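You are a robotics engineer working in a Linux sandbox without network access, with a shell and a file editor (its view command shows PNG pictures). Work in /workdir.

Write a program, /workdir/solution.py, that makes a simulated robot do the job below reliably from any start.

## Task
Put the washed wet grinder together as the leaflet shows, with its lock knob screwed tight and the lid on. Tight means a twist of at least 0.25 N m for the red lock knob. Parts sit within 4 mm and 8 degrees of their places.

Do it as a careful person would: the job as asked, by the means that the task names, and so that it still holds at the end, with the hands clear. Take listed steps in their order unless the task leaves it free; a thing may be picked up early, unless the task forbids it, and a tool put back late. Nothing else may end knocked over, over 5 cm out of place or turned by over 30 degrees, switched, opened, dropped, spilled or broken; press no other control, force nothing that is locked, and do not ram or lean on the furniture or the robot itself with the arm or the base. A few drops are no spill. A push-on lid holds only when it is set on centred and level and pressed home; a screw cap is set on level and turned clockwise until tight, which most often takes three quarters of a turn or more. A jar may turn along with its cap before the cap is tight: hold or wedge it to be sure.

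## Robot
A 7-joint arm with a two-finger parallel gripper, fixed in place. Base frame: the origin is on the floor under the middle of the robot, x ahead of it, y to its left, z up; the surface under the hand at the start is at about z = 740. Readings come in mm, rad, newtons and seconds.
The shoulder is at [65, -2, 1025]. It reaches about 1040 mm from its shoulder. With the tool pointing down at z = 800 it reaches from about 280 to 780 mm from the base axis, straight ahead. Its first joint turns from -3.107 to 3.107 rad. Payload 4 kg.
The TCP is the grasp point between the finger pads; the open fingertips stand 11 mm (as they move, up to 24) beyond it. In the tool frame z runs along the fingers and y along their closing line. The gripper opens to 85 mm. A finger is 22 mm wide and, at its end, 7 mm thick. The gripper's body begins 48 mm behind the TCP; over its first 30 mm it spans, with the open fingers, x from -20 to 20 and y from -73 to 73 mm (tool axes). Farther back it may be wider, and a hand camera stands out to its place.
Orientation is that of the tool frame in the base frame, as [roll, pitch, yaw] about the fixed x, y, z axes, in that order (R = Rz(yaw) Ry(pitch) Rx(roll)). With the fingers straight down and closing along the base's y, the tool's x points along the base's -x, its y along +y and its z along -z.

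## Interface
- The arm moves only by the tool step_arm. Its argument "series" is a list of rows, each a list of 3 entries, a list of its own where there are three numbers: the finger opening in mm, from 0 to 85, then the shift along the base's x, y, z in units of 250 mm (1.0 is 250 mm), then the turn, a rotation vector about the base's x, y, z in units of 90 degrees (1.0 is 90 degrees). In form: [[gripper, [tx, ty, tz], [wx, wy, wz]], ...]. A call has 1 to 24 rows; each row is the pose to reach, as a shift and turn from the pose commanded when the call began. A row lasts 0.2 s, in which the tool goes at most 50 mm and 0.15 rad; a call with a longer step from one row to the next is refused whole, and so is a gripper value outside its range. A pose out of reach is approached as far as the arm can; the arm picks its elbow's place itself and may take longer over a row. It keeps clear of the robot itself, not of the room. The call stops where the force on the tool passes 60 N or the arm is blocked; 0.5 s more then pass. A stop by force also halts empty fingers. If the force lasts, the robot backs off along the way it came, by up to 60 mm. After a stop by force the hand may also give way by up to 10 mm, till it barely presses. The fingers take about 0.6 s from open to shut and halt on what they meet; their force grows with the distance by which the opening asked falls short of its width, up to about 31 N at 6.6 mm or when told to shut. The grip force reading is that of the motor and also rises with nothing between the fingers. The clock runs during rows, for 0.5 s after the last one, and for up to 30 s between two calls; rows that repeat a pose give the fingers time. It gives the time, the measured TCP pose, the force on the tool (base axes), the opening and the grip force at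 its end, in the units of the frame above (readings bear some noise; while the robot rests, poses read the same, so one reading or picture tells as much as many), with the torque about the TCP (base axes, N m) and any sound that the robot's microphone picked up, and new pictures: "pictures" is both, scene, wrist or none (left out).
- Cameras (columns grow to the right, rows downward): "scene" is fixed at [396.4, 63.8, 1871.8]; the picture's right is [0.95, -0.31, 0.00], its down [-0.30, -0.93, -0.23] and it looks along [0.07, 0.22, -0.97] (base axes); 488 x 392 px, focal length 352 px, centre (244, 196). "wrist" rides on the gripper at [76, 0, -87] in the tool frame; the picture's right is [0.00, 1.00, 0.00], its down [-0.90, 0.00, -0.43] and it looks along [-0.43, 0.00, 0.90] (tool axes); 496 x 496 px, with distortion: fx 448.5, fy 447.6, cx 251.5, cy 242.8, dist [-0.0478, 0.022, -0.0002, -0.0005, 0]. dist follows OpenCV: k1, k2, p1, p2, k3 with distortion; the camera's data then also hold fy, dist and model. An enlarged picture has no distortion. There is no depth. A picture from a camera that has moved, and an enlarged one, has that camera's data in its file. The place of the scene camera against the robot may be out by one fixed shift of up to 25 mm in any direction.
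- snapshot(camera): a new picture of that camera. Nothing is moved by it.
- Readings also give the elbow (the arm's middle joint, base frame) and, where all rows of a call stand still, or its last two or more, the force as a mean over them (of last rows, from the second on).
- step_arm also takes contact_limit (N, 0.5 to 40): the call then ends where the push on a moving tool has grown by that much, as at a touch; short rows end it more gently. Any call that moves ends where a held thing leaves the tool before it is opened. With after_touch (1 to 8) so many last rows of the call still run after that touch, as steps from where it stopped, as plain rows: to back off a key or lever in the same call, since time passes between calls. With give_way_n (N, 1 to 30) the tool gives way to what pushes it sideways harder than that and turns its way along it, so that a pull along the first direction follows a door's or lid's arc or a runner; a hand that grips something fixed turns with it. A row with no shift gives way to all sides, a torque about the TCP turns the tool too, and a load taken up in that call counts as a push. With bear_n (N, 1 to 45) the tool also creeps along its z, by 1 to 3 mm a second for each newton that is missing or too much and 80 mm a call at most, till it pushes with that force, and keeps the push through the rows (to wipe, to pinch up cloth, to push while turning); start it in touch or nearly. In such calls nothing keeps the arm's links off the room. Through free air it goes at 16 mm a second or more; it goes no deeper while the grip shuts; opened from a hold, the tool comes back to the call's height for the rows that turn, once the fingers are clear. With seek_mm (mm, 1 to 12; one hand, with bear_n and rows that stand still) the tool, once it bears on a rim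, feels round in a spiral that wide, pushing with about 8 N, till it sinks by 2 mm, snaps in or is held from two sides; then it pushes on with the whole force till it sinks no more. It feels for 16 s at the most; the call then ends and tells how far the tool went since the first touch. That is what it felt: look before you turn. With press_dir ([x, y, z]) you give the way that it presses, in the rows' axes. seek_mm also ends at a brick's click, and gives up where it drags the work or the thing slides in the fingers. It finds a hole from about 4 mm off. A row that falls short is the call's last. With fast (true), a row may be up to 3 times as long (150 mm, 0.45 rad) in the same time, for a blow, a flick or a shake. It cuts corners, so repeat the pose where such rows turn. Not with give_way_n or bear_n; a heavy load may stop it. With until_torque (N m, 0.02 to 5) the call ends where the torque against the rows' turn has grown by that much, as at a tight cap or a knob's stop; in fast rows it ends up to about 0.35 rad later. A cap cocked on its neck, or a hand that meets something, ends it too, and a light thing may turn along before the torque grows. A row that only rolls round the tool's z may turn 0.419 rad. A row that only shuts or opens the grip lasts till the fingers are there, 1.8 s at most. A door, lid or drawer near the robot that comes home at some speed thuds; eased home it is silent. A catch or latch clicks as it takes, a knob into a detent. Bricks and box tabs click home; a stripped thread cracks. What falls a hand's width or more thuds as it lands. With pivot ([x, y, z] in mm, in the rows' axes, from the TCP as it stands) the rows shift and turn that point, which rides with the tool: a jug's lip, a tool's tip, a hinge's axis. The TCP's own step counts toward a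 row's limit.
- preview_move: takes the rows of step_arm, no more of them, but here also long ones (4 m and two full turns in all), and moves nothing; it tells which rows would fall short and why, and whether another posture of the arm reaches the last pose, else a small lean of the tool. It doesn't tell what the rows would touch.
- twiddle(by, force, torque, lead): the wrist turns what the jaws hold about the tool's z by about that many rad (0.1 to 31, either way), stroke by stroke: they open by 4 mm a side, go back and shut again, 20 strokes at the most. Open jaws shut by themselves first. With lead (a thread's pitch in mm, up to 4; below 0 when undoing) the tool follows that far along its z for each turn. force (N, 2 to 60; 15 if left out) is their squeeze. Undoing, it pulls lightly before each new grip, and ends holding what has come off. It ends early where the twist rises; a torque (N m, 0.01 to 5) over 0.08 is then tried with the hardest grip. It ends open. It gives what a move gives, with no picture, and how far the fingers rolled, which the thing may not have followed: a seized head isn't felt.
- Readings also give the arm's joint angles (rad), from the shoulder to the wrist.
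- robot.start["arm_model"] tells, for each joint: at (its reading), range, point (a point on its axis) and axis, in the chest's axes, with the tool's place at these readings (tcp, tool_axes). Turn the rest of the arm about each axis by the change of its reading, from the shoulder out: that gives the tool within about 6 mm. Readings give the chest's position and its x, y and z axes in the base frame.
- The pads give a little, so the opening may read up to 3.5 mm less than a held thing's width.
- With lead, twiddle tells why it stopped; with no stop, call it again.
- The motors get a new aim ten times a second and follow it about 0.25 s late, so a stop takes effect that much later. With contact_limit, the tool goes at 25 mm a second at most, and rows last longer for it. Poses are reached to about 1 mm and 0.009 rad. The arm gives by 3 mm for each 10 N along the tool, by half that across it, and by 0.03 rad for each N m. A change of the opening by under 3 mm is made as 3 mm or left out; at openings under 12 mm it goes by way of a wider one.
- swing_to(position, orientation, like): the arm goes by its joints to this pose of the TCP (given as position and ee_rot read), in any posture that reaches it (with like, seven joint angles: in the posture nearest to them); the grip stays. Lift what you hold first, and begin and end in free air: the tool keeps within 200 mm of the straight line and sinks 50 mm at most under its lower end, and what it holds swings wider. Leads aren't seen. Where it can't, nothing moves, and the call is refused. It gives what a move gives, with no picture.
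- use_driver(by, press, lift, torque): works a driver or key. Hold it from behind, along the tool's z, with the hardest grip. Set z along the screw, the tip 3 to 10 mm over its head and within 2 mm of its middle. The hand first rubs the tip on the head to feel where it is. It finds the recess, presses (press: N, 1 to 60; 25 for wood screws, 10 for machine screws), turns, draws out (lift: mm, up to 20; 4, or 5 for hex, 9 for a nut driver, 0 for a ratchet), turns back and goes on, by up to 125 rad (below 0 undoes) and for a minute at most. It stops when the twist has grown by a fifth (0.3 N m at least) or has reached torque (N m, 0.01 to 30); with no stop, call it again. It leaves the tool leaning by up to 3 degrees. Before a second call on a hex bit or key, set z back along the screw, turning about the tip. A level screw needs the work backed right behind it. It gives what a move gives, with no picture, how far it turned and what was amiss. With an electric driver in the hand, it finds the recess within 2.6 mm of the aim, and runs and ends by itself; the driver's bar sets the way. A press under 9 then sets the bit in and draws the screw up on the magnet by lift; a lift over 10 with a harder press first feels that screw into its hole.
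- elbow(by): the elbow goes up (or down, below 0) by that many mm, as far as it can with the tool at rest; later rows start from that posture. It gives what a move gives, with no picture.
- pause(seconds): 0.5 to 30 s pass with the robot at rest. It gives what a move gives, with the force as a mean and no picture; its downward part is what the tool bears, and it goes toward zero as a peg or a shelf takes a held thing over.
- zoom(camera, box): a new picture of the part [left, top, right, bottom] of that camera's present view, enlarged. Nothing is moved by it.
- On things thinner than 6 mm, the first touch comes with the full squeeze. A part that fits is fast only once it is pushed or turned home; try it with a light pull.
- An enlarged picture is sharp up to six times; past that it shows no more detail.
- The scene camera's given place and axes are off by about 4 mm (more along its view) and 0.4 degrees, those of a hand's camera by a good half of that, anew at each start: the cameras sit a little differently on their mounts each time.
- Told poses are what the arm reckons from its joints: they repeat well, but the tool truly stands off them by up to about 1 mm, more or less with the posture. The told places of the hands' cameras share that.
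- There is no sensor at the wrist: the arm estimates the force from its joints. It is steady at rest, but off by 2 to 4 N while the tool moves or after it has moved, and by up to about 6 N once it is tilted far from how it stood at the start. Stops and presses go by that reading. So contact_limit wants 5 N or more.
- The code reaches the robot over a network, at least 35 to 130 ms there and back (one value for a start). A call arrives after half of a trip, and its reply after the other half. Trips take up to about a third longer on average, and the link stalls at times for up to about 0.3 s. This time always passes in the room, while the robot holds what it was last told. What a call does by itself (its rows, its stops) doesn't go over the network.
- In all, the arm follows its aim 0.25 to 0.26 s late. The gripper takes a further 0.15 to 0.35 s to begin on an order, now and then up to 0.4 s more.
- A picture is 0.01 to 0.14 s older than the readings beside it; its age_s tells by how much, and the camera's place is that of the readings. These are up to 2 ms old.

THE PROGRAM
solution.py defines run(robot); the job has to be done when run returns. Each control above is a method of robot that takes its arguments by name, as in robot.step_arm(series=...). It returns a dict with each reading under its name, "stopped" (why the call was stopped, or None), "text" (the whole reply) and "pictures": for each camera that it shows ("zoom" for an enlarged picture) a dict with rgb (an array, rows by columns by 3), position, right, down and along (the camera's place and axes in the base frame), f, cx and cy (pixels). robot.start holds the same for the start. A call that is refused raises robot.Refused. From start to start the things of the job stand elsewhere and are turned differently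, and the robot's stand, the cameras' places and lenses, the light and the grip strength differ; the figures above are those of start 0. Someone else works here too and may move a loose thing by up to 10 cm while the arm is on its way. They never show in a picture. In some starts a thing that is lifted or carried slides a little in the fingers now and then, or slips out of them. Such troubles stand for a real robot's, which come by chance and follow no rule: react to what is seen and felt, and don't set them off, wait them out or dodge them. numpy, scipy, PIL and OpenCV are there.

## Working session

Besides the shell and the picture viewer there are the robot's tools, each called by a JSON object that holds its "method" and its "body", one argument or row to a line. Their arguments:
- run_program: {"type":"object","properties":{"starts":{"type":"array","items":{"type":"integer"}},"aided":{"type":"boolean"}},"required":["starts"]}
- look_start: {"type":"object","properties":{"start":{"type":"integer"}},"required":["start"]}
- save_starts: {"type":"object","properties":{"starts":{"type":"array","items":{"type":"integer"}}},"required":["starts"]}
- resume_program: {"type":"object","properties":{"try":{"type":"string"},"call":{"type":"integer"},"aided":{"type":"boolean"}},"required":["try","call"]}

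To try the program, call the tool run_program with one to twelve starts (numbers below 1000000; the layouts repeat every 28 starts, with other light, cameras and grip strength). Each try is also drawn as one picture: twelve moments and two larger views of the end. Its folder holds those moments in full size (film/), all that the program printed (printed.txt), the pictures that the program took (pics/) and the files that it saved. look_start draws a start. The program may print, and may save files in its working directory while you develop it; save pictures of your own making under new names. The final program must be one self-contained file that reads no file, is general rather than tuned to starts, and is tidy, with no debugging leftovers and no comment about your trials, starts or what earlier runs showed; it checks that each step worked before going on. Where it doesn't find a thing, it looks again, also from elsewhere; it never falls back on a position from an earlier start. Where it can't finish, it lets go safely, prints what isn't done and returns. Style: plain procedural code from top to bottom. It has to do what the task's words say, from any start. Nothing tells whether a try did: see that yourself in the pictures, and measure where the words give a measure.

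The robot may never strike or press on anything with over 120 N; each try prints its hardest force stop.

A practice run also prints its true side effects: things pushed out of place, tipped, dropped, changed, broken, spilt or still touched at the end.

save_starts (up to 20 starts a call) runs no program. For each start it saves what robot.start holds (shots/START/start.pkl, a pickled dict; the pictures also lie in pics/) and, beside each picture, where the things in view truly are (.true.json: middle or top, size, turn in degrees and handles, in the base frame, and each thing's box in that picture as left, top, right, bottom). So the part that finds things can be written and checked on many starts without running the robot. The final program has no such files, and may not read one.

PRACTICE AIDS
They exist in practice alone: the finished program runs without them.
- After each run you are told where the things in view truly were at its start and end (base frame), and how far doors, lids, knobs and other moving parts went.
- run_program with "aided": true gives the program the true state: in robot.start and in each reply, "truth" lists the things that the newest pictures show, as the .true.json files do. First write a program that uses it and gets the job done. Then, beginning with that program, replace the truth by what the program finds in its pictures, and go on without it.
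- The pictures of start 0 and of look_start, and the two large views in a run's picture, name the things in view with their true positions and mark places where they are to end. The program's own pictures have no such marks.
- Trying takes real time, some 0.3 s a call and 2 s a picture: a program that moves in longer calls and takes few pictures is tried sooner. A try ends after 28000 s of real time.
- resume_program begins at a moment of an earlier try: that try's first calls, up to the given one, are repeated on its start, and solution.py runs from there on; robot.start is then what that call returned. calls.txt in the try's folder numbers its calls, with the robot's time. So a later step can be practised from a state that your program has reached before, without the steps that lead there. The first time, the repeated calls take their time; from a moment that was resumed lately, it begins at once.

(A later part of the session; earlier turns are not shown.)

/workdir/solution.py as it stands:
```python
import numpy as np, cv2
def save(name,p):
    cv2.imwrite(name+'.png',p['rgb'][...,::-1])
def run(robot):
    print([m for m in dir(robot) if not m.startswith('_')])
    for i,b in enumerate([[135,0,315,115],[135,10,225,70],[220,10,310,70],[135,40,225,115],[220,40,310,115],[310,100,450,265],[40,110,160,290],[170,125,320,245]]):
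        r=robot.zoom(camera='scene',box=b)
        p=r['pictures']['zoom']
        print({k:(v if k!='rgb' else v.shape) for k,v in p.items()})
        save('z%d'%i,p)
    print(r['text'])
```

{"method": "run_program", "body": {
  "starts": [3],
  "aided": true
}}

```text
start 3: the program ran to its end; ended at 0 s after 8 calls; force stops 0; side effects: none; picture: runs/004_start3/film.png
truly, at the start (base frame, mm): grinder base middle [648.0, 27.0, 859.0], turned -86.0 degrees; black drive coupling middle [485.0, -265.0, 751.0], turned -90.0 degrees; grinder drum middle [548.0, 413.0, 806.0], turned -92.0 degrees; green washer middle [485.0, -335.0, 749.0], turned -90.0 degrees; roller cradle middle [790.0, -335.0, 761.0], turned -90.0 degrees; black sleeve middle [570.0, -260.0, 754.0], turned -90.0 degrees; coil spring middle [570.0, -325.0, 755.0], turned -90.0 degrees; brass collar middle [600.0, -475.0, 748.0], turned -90.0 degrees; clear drum lid middle [792.0, 404.0, 783.0], turned -92.0 degrees; roller stone middle [671.0, -280.0, 784.0], turned -90.0 degrees; orange wiper middle [506.0, -400.0, 777.0], turned -90.0 degrees; roller stone middle [671.0, -400.0, 784.0], turned -90.0 degrees; orange wiper middle [506.0, -470.0, 777.0], turned -90.0 degrees; red lock knob middle [710.0, -473.0, 756.0], turned -90.0 degrees
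truly, at the end (base frame, mm): grinder base middle [648.0, 27.0, 859.0], turned -86.0 degrees; black drive coupling middle [485.0, -265.0, 751.0], turned -90.0 degrees; grinder drum middle [548.0, 413.0, 806.0], turned -92.0 degrees; green washer middle [485.0, -335.0, 749.0], turned -90.0 degrees; roller cradle middle [790.0, -335.0, 761.0], turned -90.0 degrees; black sleeve middle [570.0, -260.0, 754.0], turned -90.0 degrees; coil spring middle [570.0, -325.0, 755.0], turned -90.0 degrees; brass collar middle [600.0, -475.0, 748.0], turned -90.0 degrees; clear drum lid middle [792.0, 404.0, 783.0], turned -92.0 degrees; roller stone middle [671.0, -280.0, 784.0], turned -90.0 degrees; orange wiper middle [506.0, -400.0, 777.0], turned -90.0 degrees; roller stone middle [671.0, -400.0, 784.0], turned -90.0 degrees; orange wiper middle [506.0, -470.0, 777.0], turned -90.0 degrees; red lock knob middle [710.0, -473.0, 756.0], turned -90.0 degrees
['Refused', 'start']
{'position': array([ 344.7,   58.6, 1905.7]), 'right': array([-0.1073, -0.9942,  0.    ]), 'down': array([-0.966 ,  0.1043, -0.2366]), 'along': array([ 0.2352, -0.0254, -0.9716]), 'f': 1170.6, 'cx': 295.5, 'cy': 531.4, 'age_s': 0.078, 'rgb': (392, 488, 3)}
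{'position': array([ 344.7,   58.6, 1905.7]), 'right': array([-0.1073, -0.9942,  0.    ]), 'down': array([-0.966 ,  0.1043, -0.2366]), 'along': array([ 0.2352, -0.0254, -0.9716]), 'f': 2341.1, 'cx': 591.0, 'cy': 1041.9, 'age_s': 0.094, 'rgb': (392, 488, 3)}
{'position': array([ 344.7,   58.6, 1905.7]), 'right': array([-0.1073, -0.9942,  0.    ]), 'down': array([-0.966 ,  0.1043, -0.2366]), 'along': array([ 0.2352, -0.0254, -0.9716]), 'f': 2341.1, 'cx': 130.1, 'cy': 1041.9, 'age_s': 0.078, 'rgb': (392, 488, 3)}
{'position': array([ 344.7,   58.6, 1905.7]), 'right': array([-0.1073, -0.9942,  0.    ]), 'down': array([-0.966 ,  0.1043, -0.2366]), 'along': array([ 0.2352, -0.0254, -0.9716]), 'f': 2256.7, 'cx': 578.5, 'cy': 815.4, 'age_s': 0.094, 'rgb': (392, 488, 3)}
{'position': array([ 344.7,   58.6, 1905.7]), 'right': array([-0.1073, -0.9942,  0.    ]), 'down': array([-0.966 ,  0.1043, -0.2366]), 'along': array([ 0.2352, -0.0254, -0.9716]), 'f': 2256.7, 'cx': 134.2, 'cy': 815.4, 'age_s': 0.077, 'rgb': (392, 488, 3)}
{'position': array([ 344.7,   58.6, 1905.7]), 'right': array([-0.1073, -0.9942,  0.    ]), 'down': array([-0.966 ,  0.1043, -0.2366]), 'along': array([ 0.2352, -0.0254, -0.9716]), 'f': 1025.8, 'cx': -79.1, 'cy': 228.1, 'age_s': 0.094, 'rgb': (392, 488, 3)}
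{'position': array([ 344.7,   58.6, 1905.7]), 'right': array([-0.1073, -0.9942,  0.    ]), 'down': array([-0.966 ,  0.1043, -0.2366]), 'along': array([ 0.2352, -0.0254, -0.9716]), 'f': 940.3, 'cx': 531.4, 'cy': 187.3, 'age_s': 0.077, 'rgb': (392, 488, 3)}
{'position': array([ 344.7,   58.6, 1905.7]), 'right': array([-0.1073, -0.9942,  0.    ]), 'down': array([-0.966 ,  0.1043, -0.2366]), 'along': array([ 0.2352, -0.0254, -0.9716]), 'f': 1404.7, 'cx': 240.7, 'cy': 231.8, 'age_s': 0.094, 'rgb': (392, 488, 3)}
3.25 times; it has an f, cx and cy of its own
```

```bash
cd /workdir; ls -R runs/004_start3; cat > mont.py <<'E'
import sys, cv2, numpy as np
out=sys.argv[1]; cols=int(sys.argv[2]); sc=float(sys.argv[3])
ims=[cv2.imread(f) for f in sys.argv[4:]]
h=max(i.shape[0] for i in ims); w=max(i.shape[1] for i in ims)
ims=[cv2.copyMakeBorder(i,0,h-i.shape[0],0,w-i.shape[1],0) for i in ims]
while len(ims)%cols: ims.append(ims[0]*0)
m=np.vstack([np.hstack(ims[r*cols:(r+1)*cols]) for r in range(len(ims)//cols)])
m=cv2.resize(m,None,fx=sc,fy=sc,interpolation=cv2.INTER_CUBIC if sc>1 else cv2.INTER_AREA)
cv2.imwrite(out,m)
E
d=runs/004_start3; python3 mont.py pics/a.png 2 2 $d/z1.png $d/z2.png $d/z3.png $d/z4.png;  python3 mont.py pics/b.png 2 2 $d/z0.png $d/z5.png $d/z6.png $d/z7.png
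```

```text
runs/004_start3:
calls.txt
film
film.png
pics
printed.txt
solution.py
z0.png
z1.png
z2.png
z3.png
z4.png
z5.png
z6.png
z7.png

runs/004_start3/film:
00_0s.png
01_0s.png
02_0s.png
03_0s.png
04_0s.png
05_0s.png
06_0s.png
07_0s.png
08_0s.png
09_0s.png
10_0s.png
11_0s.png

runs/004_start3/pics:
000_scene.json
000_scene.png
000_wrist.json
000_wrist.png
001_zoom.json
001_zoom.png
002_zoom.json
002_zoom.png
003_zoom.json
003_zoom.png
004_zoom.json
004_zoom.png
005_zoom.json
005_zoom.png
006_zoom.json
006_zoom.png
007_zoom.json
007_zoom.png
008_zoom.json
008_zoom.png
```

View /workdir/pics/a.png

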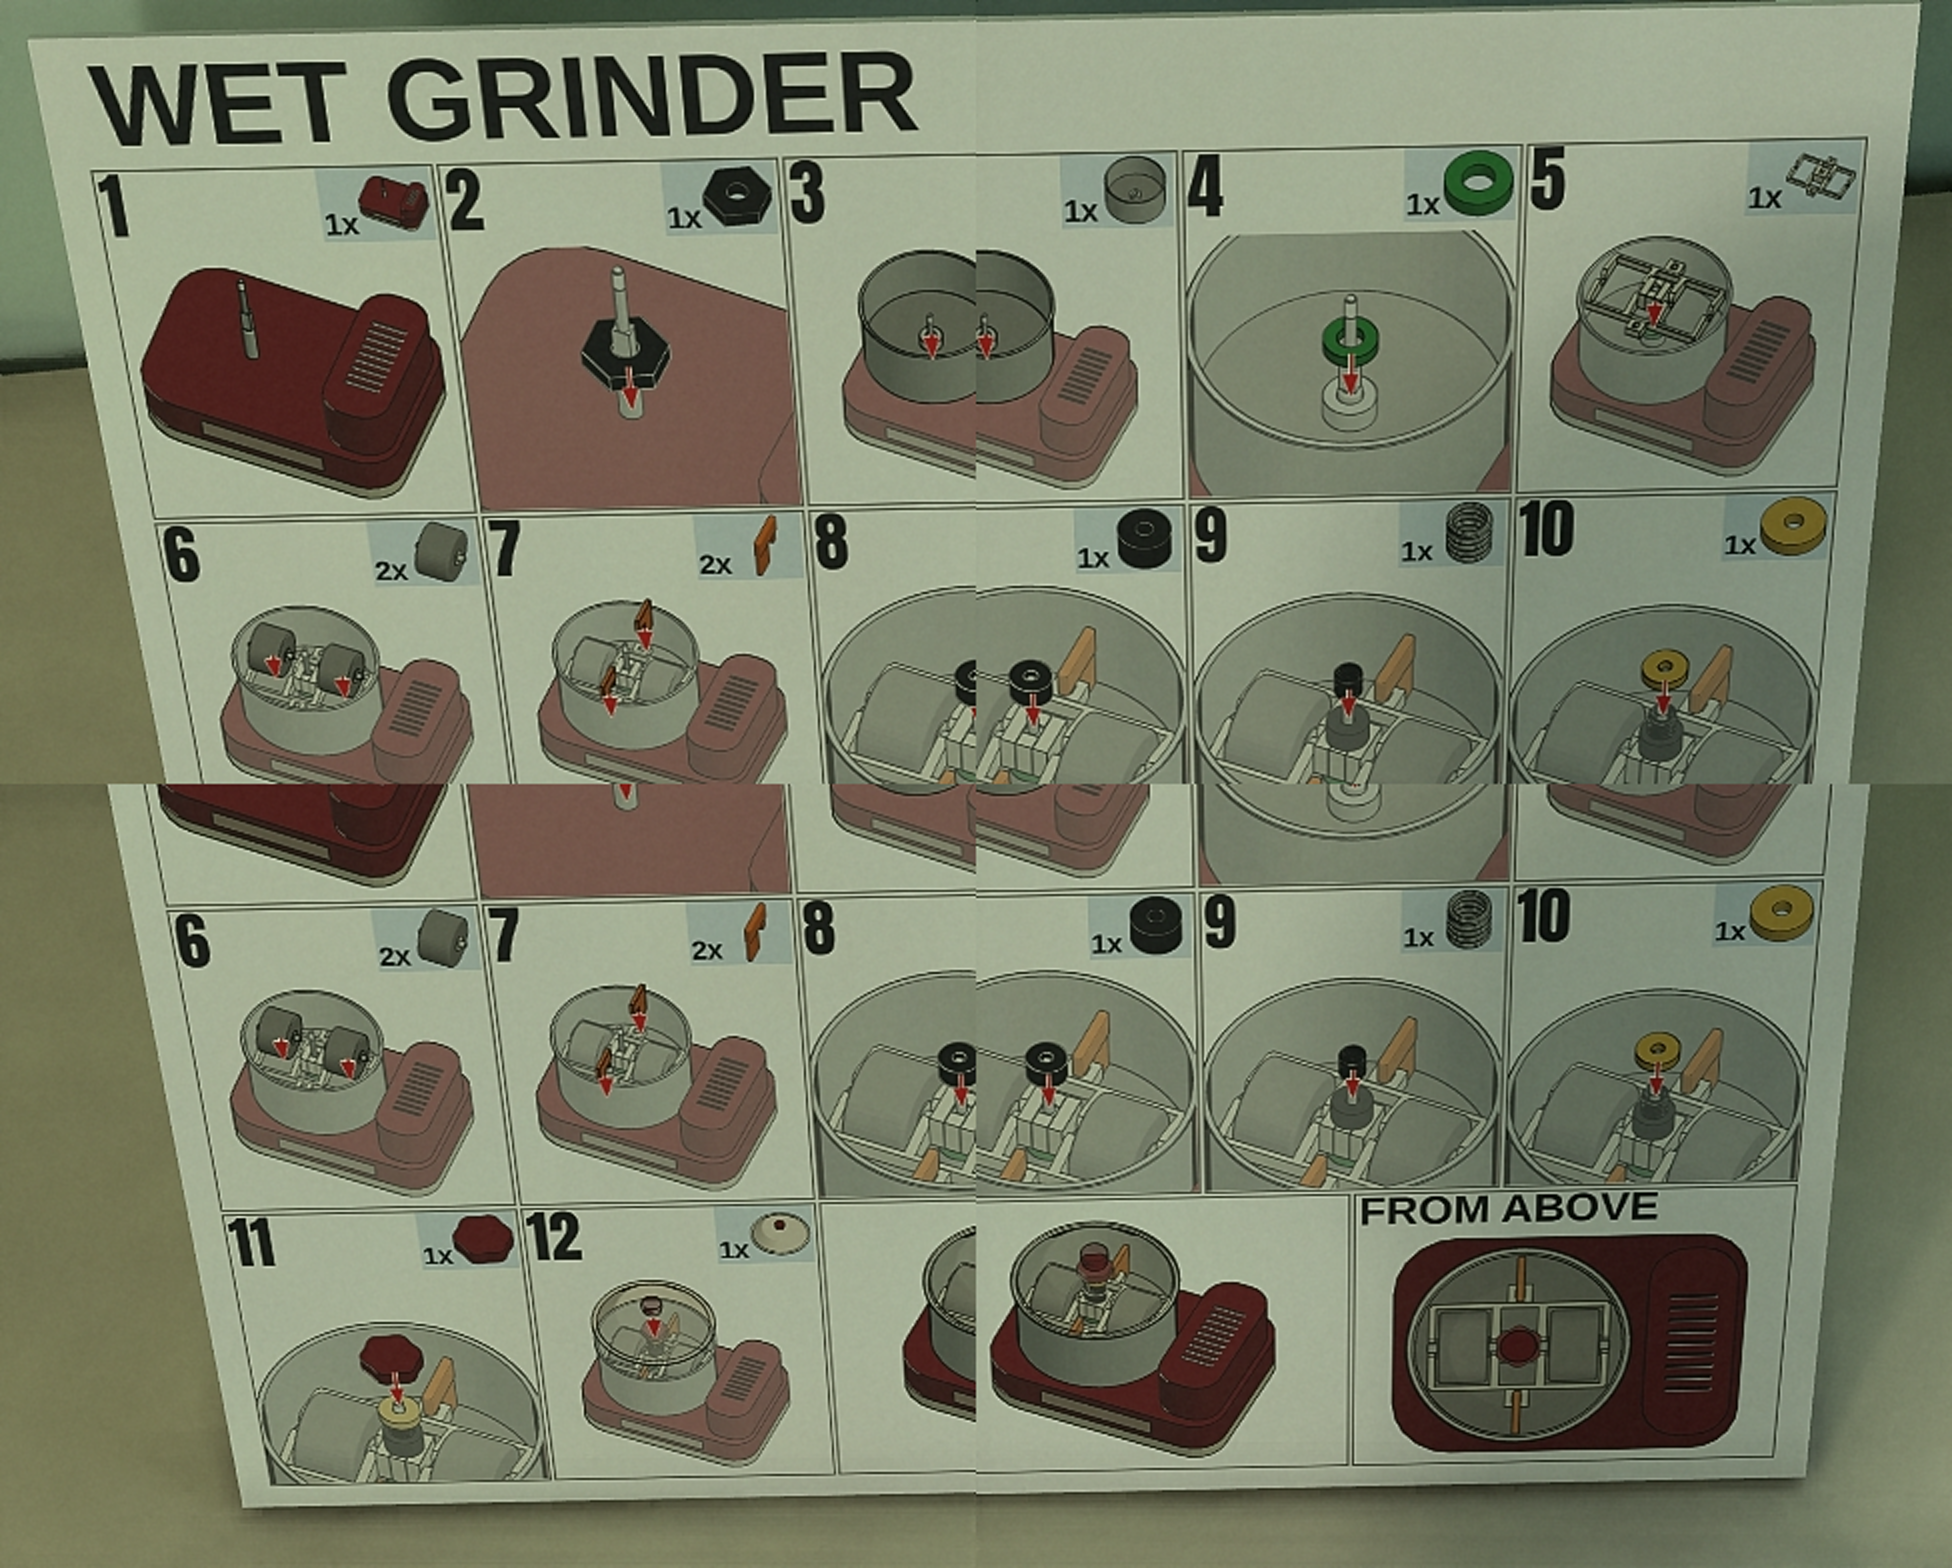

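View /workdir/pics/b.png

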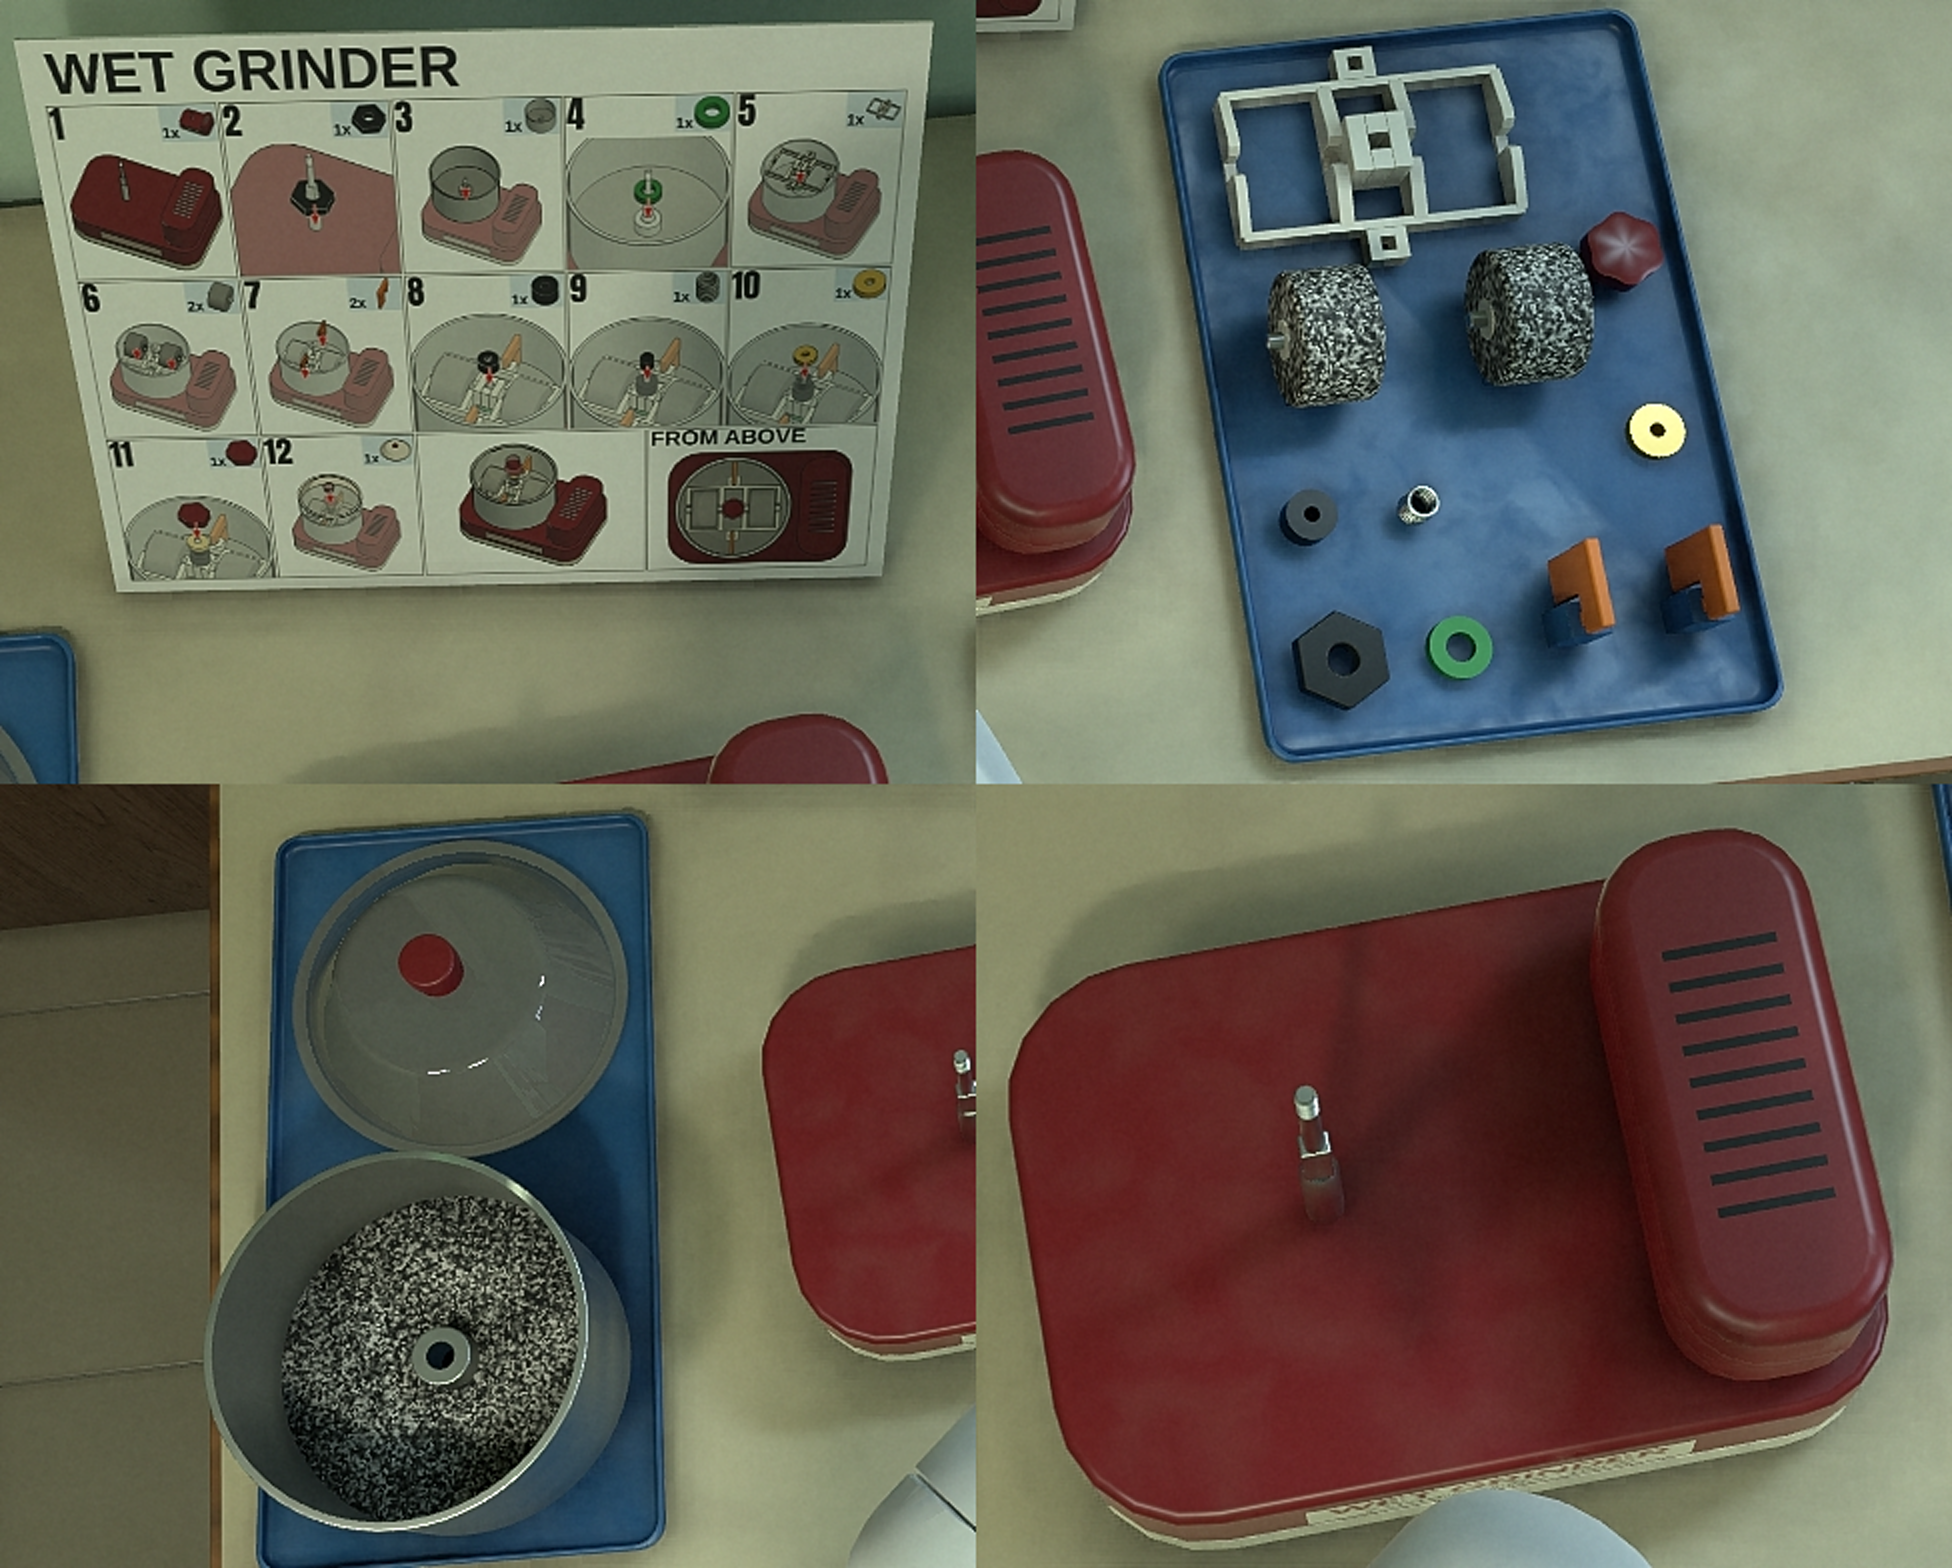

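```bash
cd /workdir; mkdir -p dev; cat > dev/xlib.py <<'E'
import numpy as np, cv2, pickle
from scipy.spatial.transform import Rotation as Rot
S={}
def setup(robot):
    S['robot']=robot; S['r']=robot.start; S['grip']=85.0 if robot.start['grip_width']>80 else (0 if robot.start['finger_force']>10 else robot.start['grip_width'])
def pose():
    r=S['r']; return np.array(r['position'],float), Rot.from_euler('xyz',r['ee_rot']).as_matrix()
def Rz(d): return Rot.from_euler('z',d,degrees=True).as_matrix()
def Ry(d): return Rot.from_euler('y',d,degrees=True).as_matrix()
def Rx(d): return Rot.from_euler('x',d,degrees=True).as_matrix()
DOWN=np.diag([-1.,1.,-1.])
def tool(yaw,tilt=0): return Rz(yaw)@Ry(-tilt)@DOWN
def move(p,R=None,grip=None,step=45,ang=0.14,**kw):
    rb=S['robot']
    if grip is not None: S['grip']=grip
    p0,R0=pose()
    if R is None: R=R0
    p=np.array(p,float)
    w=Rot.from_matrix(R@R0.T).as_rotvec(); d=p-p0
    n=int(max(1,np.ceil(np.linalg.norm(d)/step),np.ceil(np.linalg.norm(w)/ang)))
    done=0
    while done<n:
        k=min(24,n-done)
        rows=[[float(S['grip']),list(d*(i+1)/n/250),list(w*(i+1)/n/(np.pi/2))] for i in range(k)]
        S['r']=rb.step_arm(series=rows,**kw); done+=k
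        if S['r']['stopped']: print('STOP',S['r']['stopped']); break
    return S['r']
def grip(w,n=1):
    S['grip']=w
    S['r']=S['robot'].step_arm(series=[[float(w),[0,0,0],[0,0,0]]]*n); return S['r']
def show(tag=''):
    r=S['r']; print(tag,r['t'],r['position'],r['ee_rot'],'F',r['wrist_force'],'M',r['moment'],'g',r['grip_width'],r['finger_force'],r['stopped'],'J',r['joint angles'])
CAMP=np.array([76,0,-87.]); CAMA=np.array([-0.4309,0,0.9024])
def look_at(pt,yaw,tilt,dist):
    R=tool(yaw,tilt)
    return move(np.array(pt)-R@(CAMA*dist+CAMP),R)
def save(name,p):
    cv2.imwrite(name+'.png',p['rgb'][...,::-1]); pickle.dump(p,open(name+'.pkl','wb'))
def snap(name,cam='wrist'):
    p=S['robot'].snapshot(camera=cam)['pictures'][cam]; save(name,p); return p
def zoom(name,box,cam='wrist'):
    p=S['robot'].zoom(camera=cam,box=[int(b) for b in box])['pictures']['zoom']; save(name,p); return p
def zoomc(name,k):
    h=248/k; return zoom(name,[251-h,243-h,251+h,243+h])
E
cat > dev/e1.py <<'E'
def run(robot):
    setup(robot)
    sh=np.array([645,77,940.])
    look_at(sh,0,0,260); show(); snap('sh0'); zoomc('sh0z',3)
    look_at(sh,0,45,260); show(); snap('sh1'); zoomc('sh1z',2.5)
    look_at(sh,45,45,260); show(); snap('sh2'); zoomc('sh2z',2.5)
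    look_at(sh,0,0,300)
    look_at([548,413,780],30,0,320); show(); snap('dr0'); zoomc('dr0z',3)
    look_at([548,413,780],30,-25,320); show(); snap('dr1'); zoomc('dr1z',3)
    look_at([792,404,783],30,30,350); show(); snap('lid0'); zoomc('lid0z',3)
    move([500,0,1100],tool(0))
    look_at([790,-335,760],0,0,260); show(); snap('cr0'); zoomc('cr0z',3)
    look_at([790,-335,760],0,25,260); show(); snap('cr1'); zoomc('cr1z',3)
    look_at([790,-335,760],-80,20,260); show(); snap('cr2'); zoomc('cr2z',3)
    look_at([671,-400,784],0,0,260); show(); snap('st0'); zoomc('st0z',2)
    look_at([710,-473,756],-80,25,260); show(); snap('kn0'); zoomc('kn0z',3)
    look_at([506,-400,777],-90,25,260); show(); snap('wi0'); zoomc('wi0z',2)
    look_at([506,-400,777],-90,-25,260); show(); snap('wi1'); zoomc('wi1z',2)
    look_at([506,-400,777],0,25,260); show(); snap('wi2'); zoomc('wi2z',2)
    look_at([530,-300,755],0,0,260); show(); snap('sm0'); zoomc('sm0z',2)
    look_at([570,-325,755],0,25,260); show(); snap('sm1'); zoomc('sm1z',3)
    print(S['r']['text'])
E
cat dev/xlib.py dev/e1.py > solution.py
```

```text
(no output)
```

{"method": "run_program", "body": {
  "starts": [3],
  "aided": true
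}}

```text
start 3: the program ran to its end; ended at 43 s after 50 calls; force stops 0; side effects: none; picture: runs/005_start3/film.png
truly, at the start (base frame, mm): grinder base middle [648.0, 27.0, 859.0], turned -86.0 degrees; black drive coupling middle [485.0, -265.0, 751.0], turned -90.0 degrees; grinder drum middle [548.0, 413.0, 806.0], turned -92.0 degrees; green washer middle [485.0, -335.0, 749.0], turned -90.0 degrees; roller cradle middle [790.0, -335.0, 761.0], turned -90.0 degrees; black sleeve middle [570.0, -260.0, 754.0], turned -90.0 degrees; coil spring middle [570.0, -325.0, 755.0], turned -90.0 degrees; brass collar middle [600.0, -475.0, 748.0], turned -90.0 degrees; clear drum lid middle [792.0, 404.0, 783.0], turned -92.0 degrees; roller stone middle [671.0, -280.0, 784.0], turned -90.0 degrees; orange wiper middle [506.0, -400.0, 777.0], turned -90.0 degrees; roller stone middle [671.0, -400.0, 784.0], turned -90.0 degrees; orange wiper middle [506.0, -470.0, 777.0], turned -90.0 degrees; red lock knob middle [710.0, -473.0, 756.0], turned -90.0 degrees
truly, at the end (base frame, mm): grinder base middle [648.0, 27.0, 859.0], turned -86.0 degrees; black drive coupling middle [485.0, -265.0, 751.0], turned -90.0 degrees; grinder drum middle [548.0, 413.0, 806.0], turned -92.0 degrees; green washer middle [485.0, -335.0, 749.0], turned -90.0 degrees; roller cradle middle [790.0, -335.0, 761.0], turned -90.0 degrees; black sleeve middle [570.0, -260.0, 754.0], turned -90.0 degrees; coil spring middle [570.0, -325.0, 755.0], turned -90.0 degrees; brass collar middle [600.0, -475.0, 748.0], turned -90.0 degrees; clear drum lid middle [792.0, 404.0, 783.0], turned -92.0 degrees; roller stone middle [671.0, -280.0, 784.0], turned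 -90.0 degrees; orange wiper middle [506.0, -400.0, 777.0], turned -90.0 degrees; roller stone middle [671.0, -400.0, 784.0], turned -90.0 degrees; orange wiper middle [506.0, -470.0, 777.0], turned -90.0 degrees; red lock knob middle [710.0, -473.0, 756.0], turned -90.0 degrees; blue tray middle [650.0, -365.0, 762.0], turned -90.0 degrees
.4] [-3.136, -0.004, -2.615] F [2.0, -2.1, -0.9] M [0.15, 0.21, 0.16] g 85.3 0.0 None J [0.274, 1.023, -1.353, 1.019, 0.997, 1.693, 2.405]
 13.6 [532.4, 403.9, 985.5] [-3.142, -0.203, -2.621] F [0.3, -1.5, 0.1] M [0.13, -0.01, 0.32] g 85.3 0.0 None J [0.642, 1.161, -0.731, 0.168, 0.637, 2.051, 2.883]
 15.9 [636.7, 314.4, 944.1] [-3.138, 0.525, -2.611] F [0.4, -0.7, 0.9] M [-0.01, 0.21, 0.16] g 85.3 0.2 None J [-0.054, 0.819, -1.009, 1.504, 1.089, 0.794, 2.403]
 21.9 [665.2, -218.7, 974.7] [-3.141, 0.004, 3.139] F [-0.2, 0.1, 0.9] M [-0.12, -0.05, 0.14] g 85.3 0.0 None J [-0.623, 1.248, -1.763, 0.661, 1.515, 1.939, 3.061]
 23.5 [694.6, -334.5, 879.2] [-3.138, 0.433, -3.141] F [2.1, 0.0, 0.0] M [0.08, 0.34, 0.18] g 85.3 0.1 None J [-1.031, 1.456, -1.782, 1.121, 1.606, 1.381, 3.039]
 26.5 [775.8, -251.5, 885.7] [3.14, 0.351, 1.744] F [1.2, -2.9, -1.4] M [0.17, 0.11, 0.19] g 85.3 0.1 None J [-0.307, 1.367, -1.478, 0.262, 1.773, 1.658, 1.833]
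 28.9 [666.7, -365.5, 920.4] [-3.099, 0.08, 2.82] F [2.0, -1.4, -0.4] M [0.11, 0.23, 0.22] g 85.3 0.1 None J [-0.726, 1.326, -1.728, 0.487, 1.642, 1.785, 3.054]
 31.2 [694.7, -380.0, 875.0] [-3.14, 0.431, 1.742] F [2.6, -1.6, -1.0] M [0.03, 0.35, -0.07] g 85.3 0.0 None J [-0.716, 1.389, -1.583, 0.791, 1.88, 1.66, 1.705]
 33.0 [505.0, -305.2, 896.1] [3.138, 0.438, 1.576] F [2.3, -2.8, -0.9] M [0.32, 0.25, 0.02] g 85.3 0.1 None J [-1.059, 1.162, -1.506, 1.641, 1.543, 1.709, 1.037]
 35.3 [506.3, -423.9, 924.6] [-3.138, -0.407, 1.572] F [-1.2, 0.6, 0.5] M [-0.27, -0.16, 0.21] g 85.3 0.1 None J [-0.967, 1.323, -1.463, 0.218, 1.079, 2.054, 2.201]
 38.9 [412.3, -401.0, 896.0] [3.129, 0.431, 3.117] F [1.0, -0.2, -1.7] M [-0.06, 0.03, 0.37] g 85.3 0.1 None J [-1.639, 1.614, -2.103, 1.705, 1.566, 1.674, 3.067]
 41.1 [493.6, -300.7, 901.2] [-3.136, -0.002, 3.136] F [0.2, -1.0, 0.8] M [0.12, -0.02, 0.21] g 85.3 0.0 None J [-1.189, 1.314, -1.752, 1.405, 1.347, 1.789, 2.873]
 42.6 [475.5, -325.6, 873.6] [3.142, 0.436, -3.14] F [1.2, -1.2, 0.1] M [0.09, 0.22, 0.23] g 85.3 0.1 None J [-1.539, 1.499, -1.88, 1.82, 1.552, 1.435, 2.84]
t: 42.6
position: [475.5, -325.6, 873.6]
ee_rot: [3.142, 0.436, -3.14]
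wrist_force: [1.2, -1.2, 0.1]
moment: [0.09, 0.22, 0.23]
grip_width: 85.3
finger_force: 0.1
joint angles: [-1.539, 1.499, -1.88, 1.82, 1.552, 1.435, 2.84]
elbow: [58.8, -419.0, 1061.1]
joints allow a turn about the tool's z of: [5.934, -0.175]
chest position: [0.1, 0.3, 1024.7]
chest axes: [[1.0, 0.0, 0.0], [0.0, 1.0, 0.0], [0.0, 0.0, 1.0]]
```

```bash
cd /workdir; d=runs/005_start3; head -c 1500 $d/printed.txt; python3 mont.py pics/a.png 3 1.3 $d/sh0.png $d/sh1.png $d/sh2.png $d/sh0z.png $d/sh1z.png $d/sh2z.png;  python3 mont.py pics/b.png 3 1.3 $d/dr0.png $d/dr1.png $d/lid0.png $d/dr0z.png $d/dr1z.png $d/lid0z.png; python3 mont.py pics/c.png 3 1.3 $d/cr0.png $d/cr1.png $d/cr2.png $d/cr0z.png $d/cr1z.png $d/cr2z.png;  python3 mont.py pics/d.png 4 1 $d/st0z.png $d/kn0z.png $d/wi0z.png $d/wi1z.png $d/wi2z.png $d/sm0z.png $d/sm1z.png $d/st0.png
```

```text
 1.9 [608.6, 77.0, 1087.2] [3.142, -0.004, -3.14] F [0.5, -0.2, 1.2] M [-0.1, 0.11, 0.2] g 85.3 0.1 None J [-0.255, 0.833, -1.216, 0.845, 0.799, 1.831, 2.587]
 4.2 [515.1, 77.5, 1019.7] [-3.141, 0.789, 3.138] F [1.0, -0.5, -1.9] M [-0.02, 0.02, 0.27] g 85.3 0.1 None J [-0.932, 0.325, -1.496, 2.238, 1.504, 0.623, 1.492]
 7.0 [553.4, -15.1, 1018.1] [3.133, 0.789, -2.36] F [-0.5, 1.4, 0.5] M [-0.22, -0.05, -0.11] g 85.3 0.0 None J [-1.126, 1.45, -2.145, 1.881, 1.307, 1.281, 3.058]
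 11.4 [495.1, 382.1, 981.4] [-3.136, -0.004, -2.615] F [2.0, -2.1, -0.9] M [0.15, 0.21, 0.16] g 85.3 0.0 None J [0.274, 1.023, -1.353, 1.019, 0.997, 1.693, 2.405]
 13.6 [532.4, 403.9, 985.5] [-3.142, -0.203, -2.621] F [0.3, -1.5, 0.1] M [0.13, -0.01, 0.32] g 85.3 0.0 None J [0.642, 1.161, -0.731, 0.168, 0.637, 2.051, 2.883]
 15.9 [636.7, 314.4, 944.1] [-3.138, 0.525, -2.611] F [0.4, -0.7, 0.9] M [-0.01, 0.21, 0.16] g 85.3 0.2 None J [-0.054, 0.819, -1.009, 1.504, 1.089, 0.794, 2.403]
 21.9 [665.2, -218.7, 974.7] [-3.141, 0.004, 3.139] F [-0.2, 0.1, 0.9] M [-0.12, -0.05, 0.14] g 85.3 0.0 None J [-0.623, 1.248, -1.763, 0.661, 1.515, 1.939, 3.061]
 23.5 [694.6, -334.5, 879.2] [-3.138, 0.433, -3.141] F [2.1, 0.0, 0.0] M [0.08, 0.34, 0.18] g 85.3 0.1 None J [-1.031, 1.456, -1.782, 1.121, 1.606, 1.381, 3.039]
 26.5 [775.8, -251.5, 885.7] [3.14, 0.351, 1.744] F [1.2, -2.9, -1.4] M [0.17, 0.11, 0.19] g 85.3 0.1 None J [-0.307, 1.367, -1.478, 0.262, 1.773, 1.658, 1.833]
 28.9 [666.7, -365.5, 920.4] [-3.099, 0.0
```

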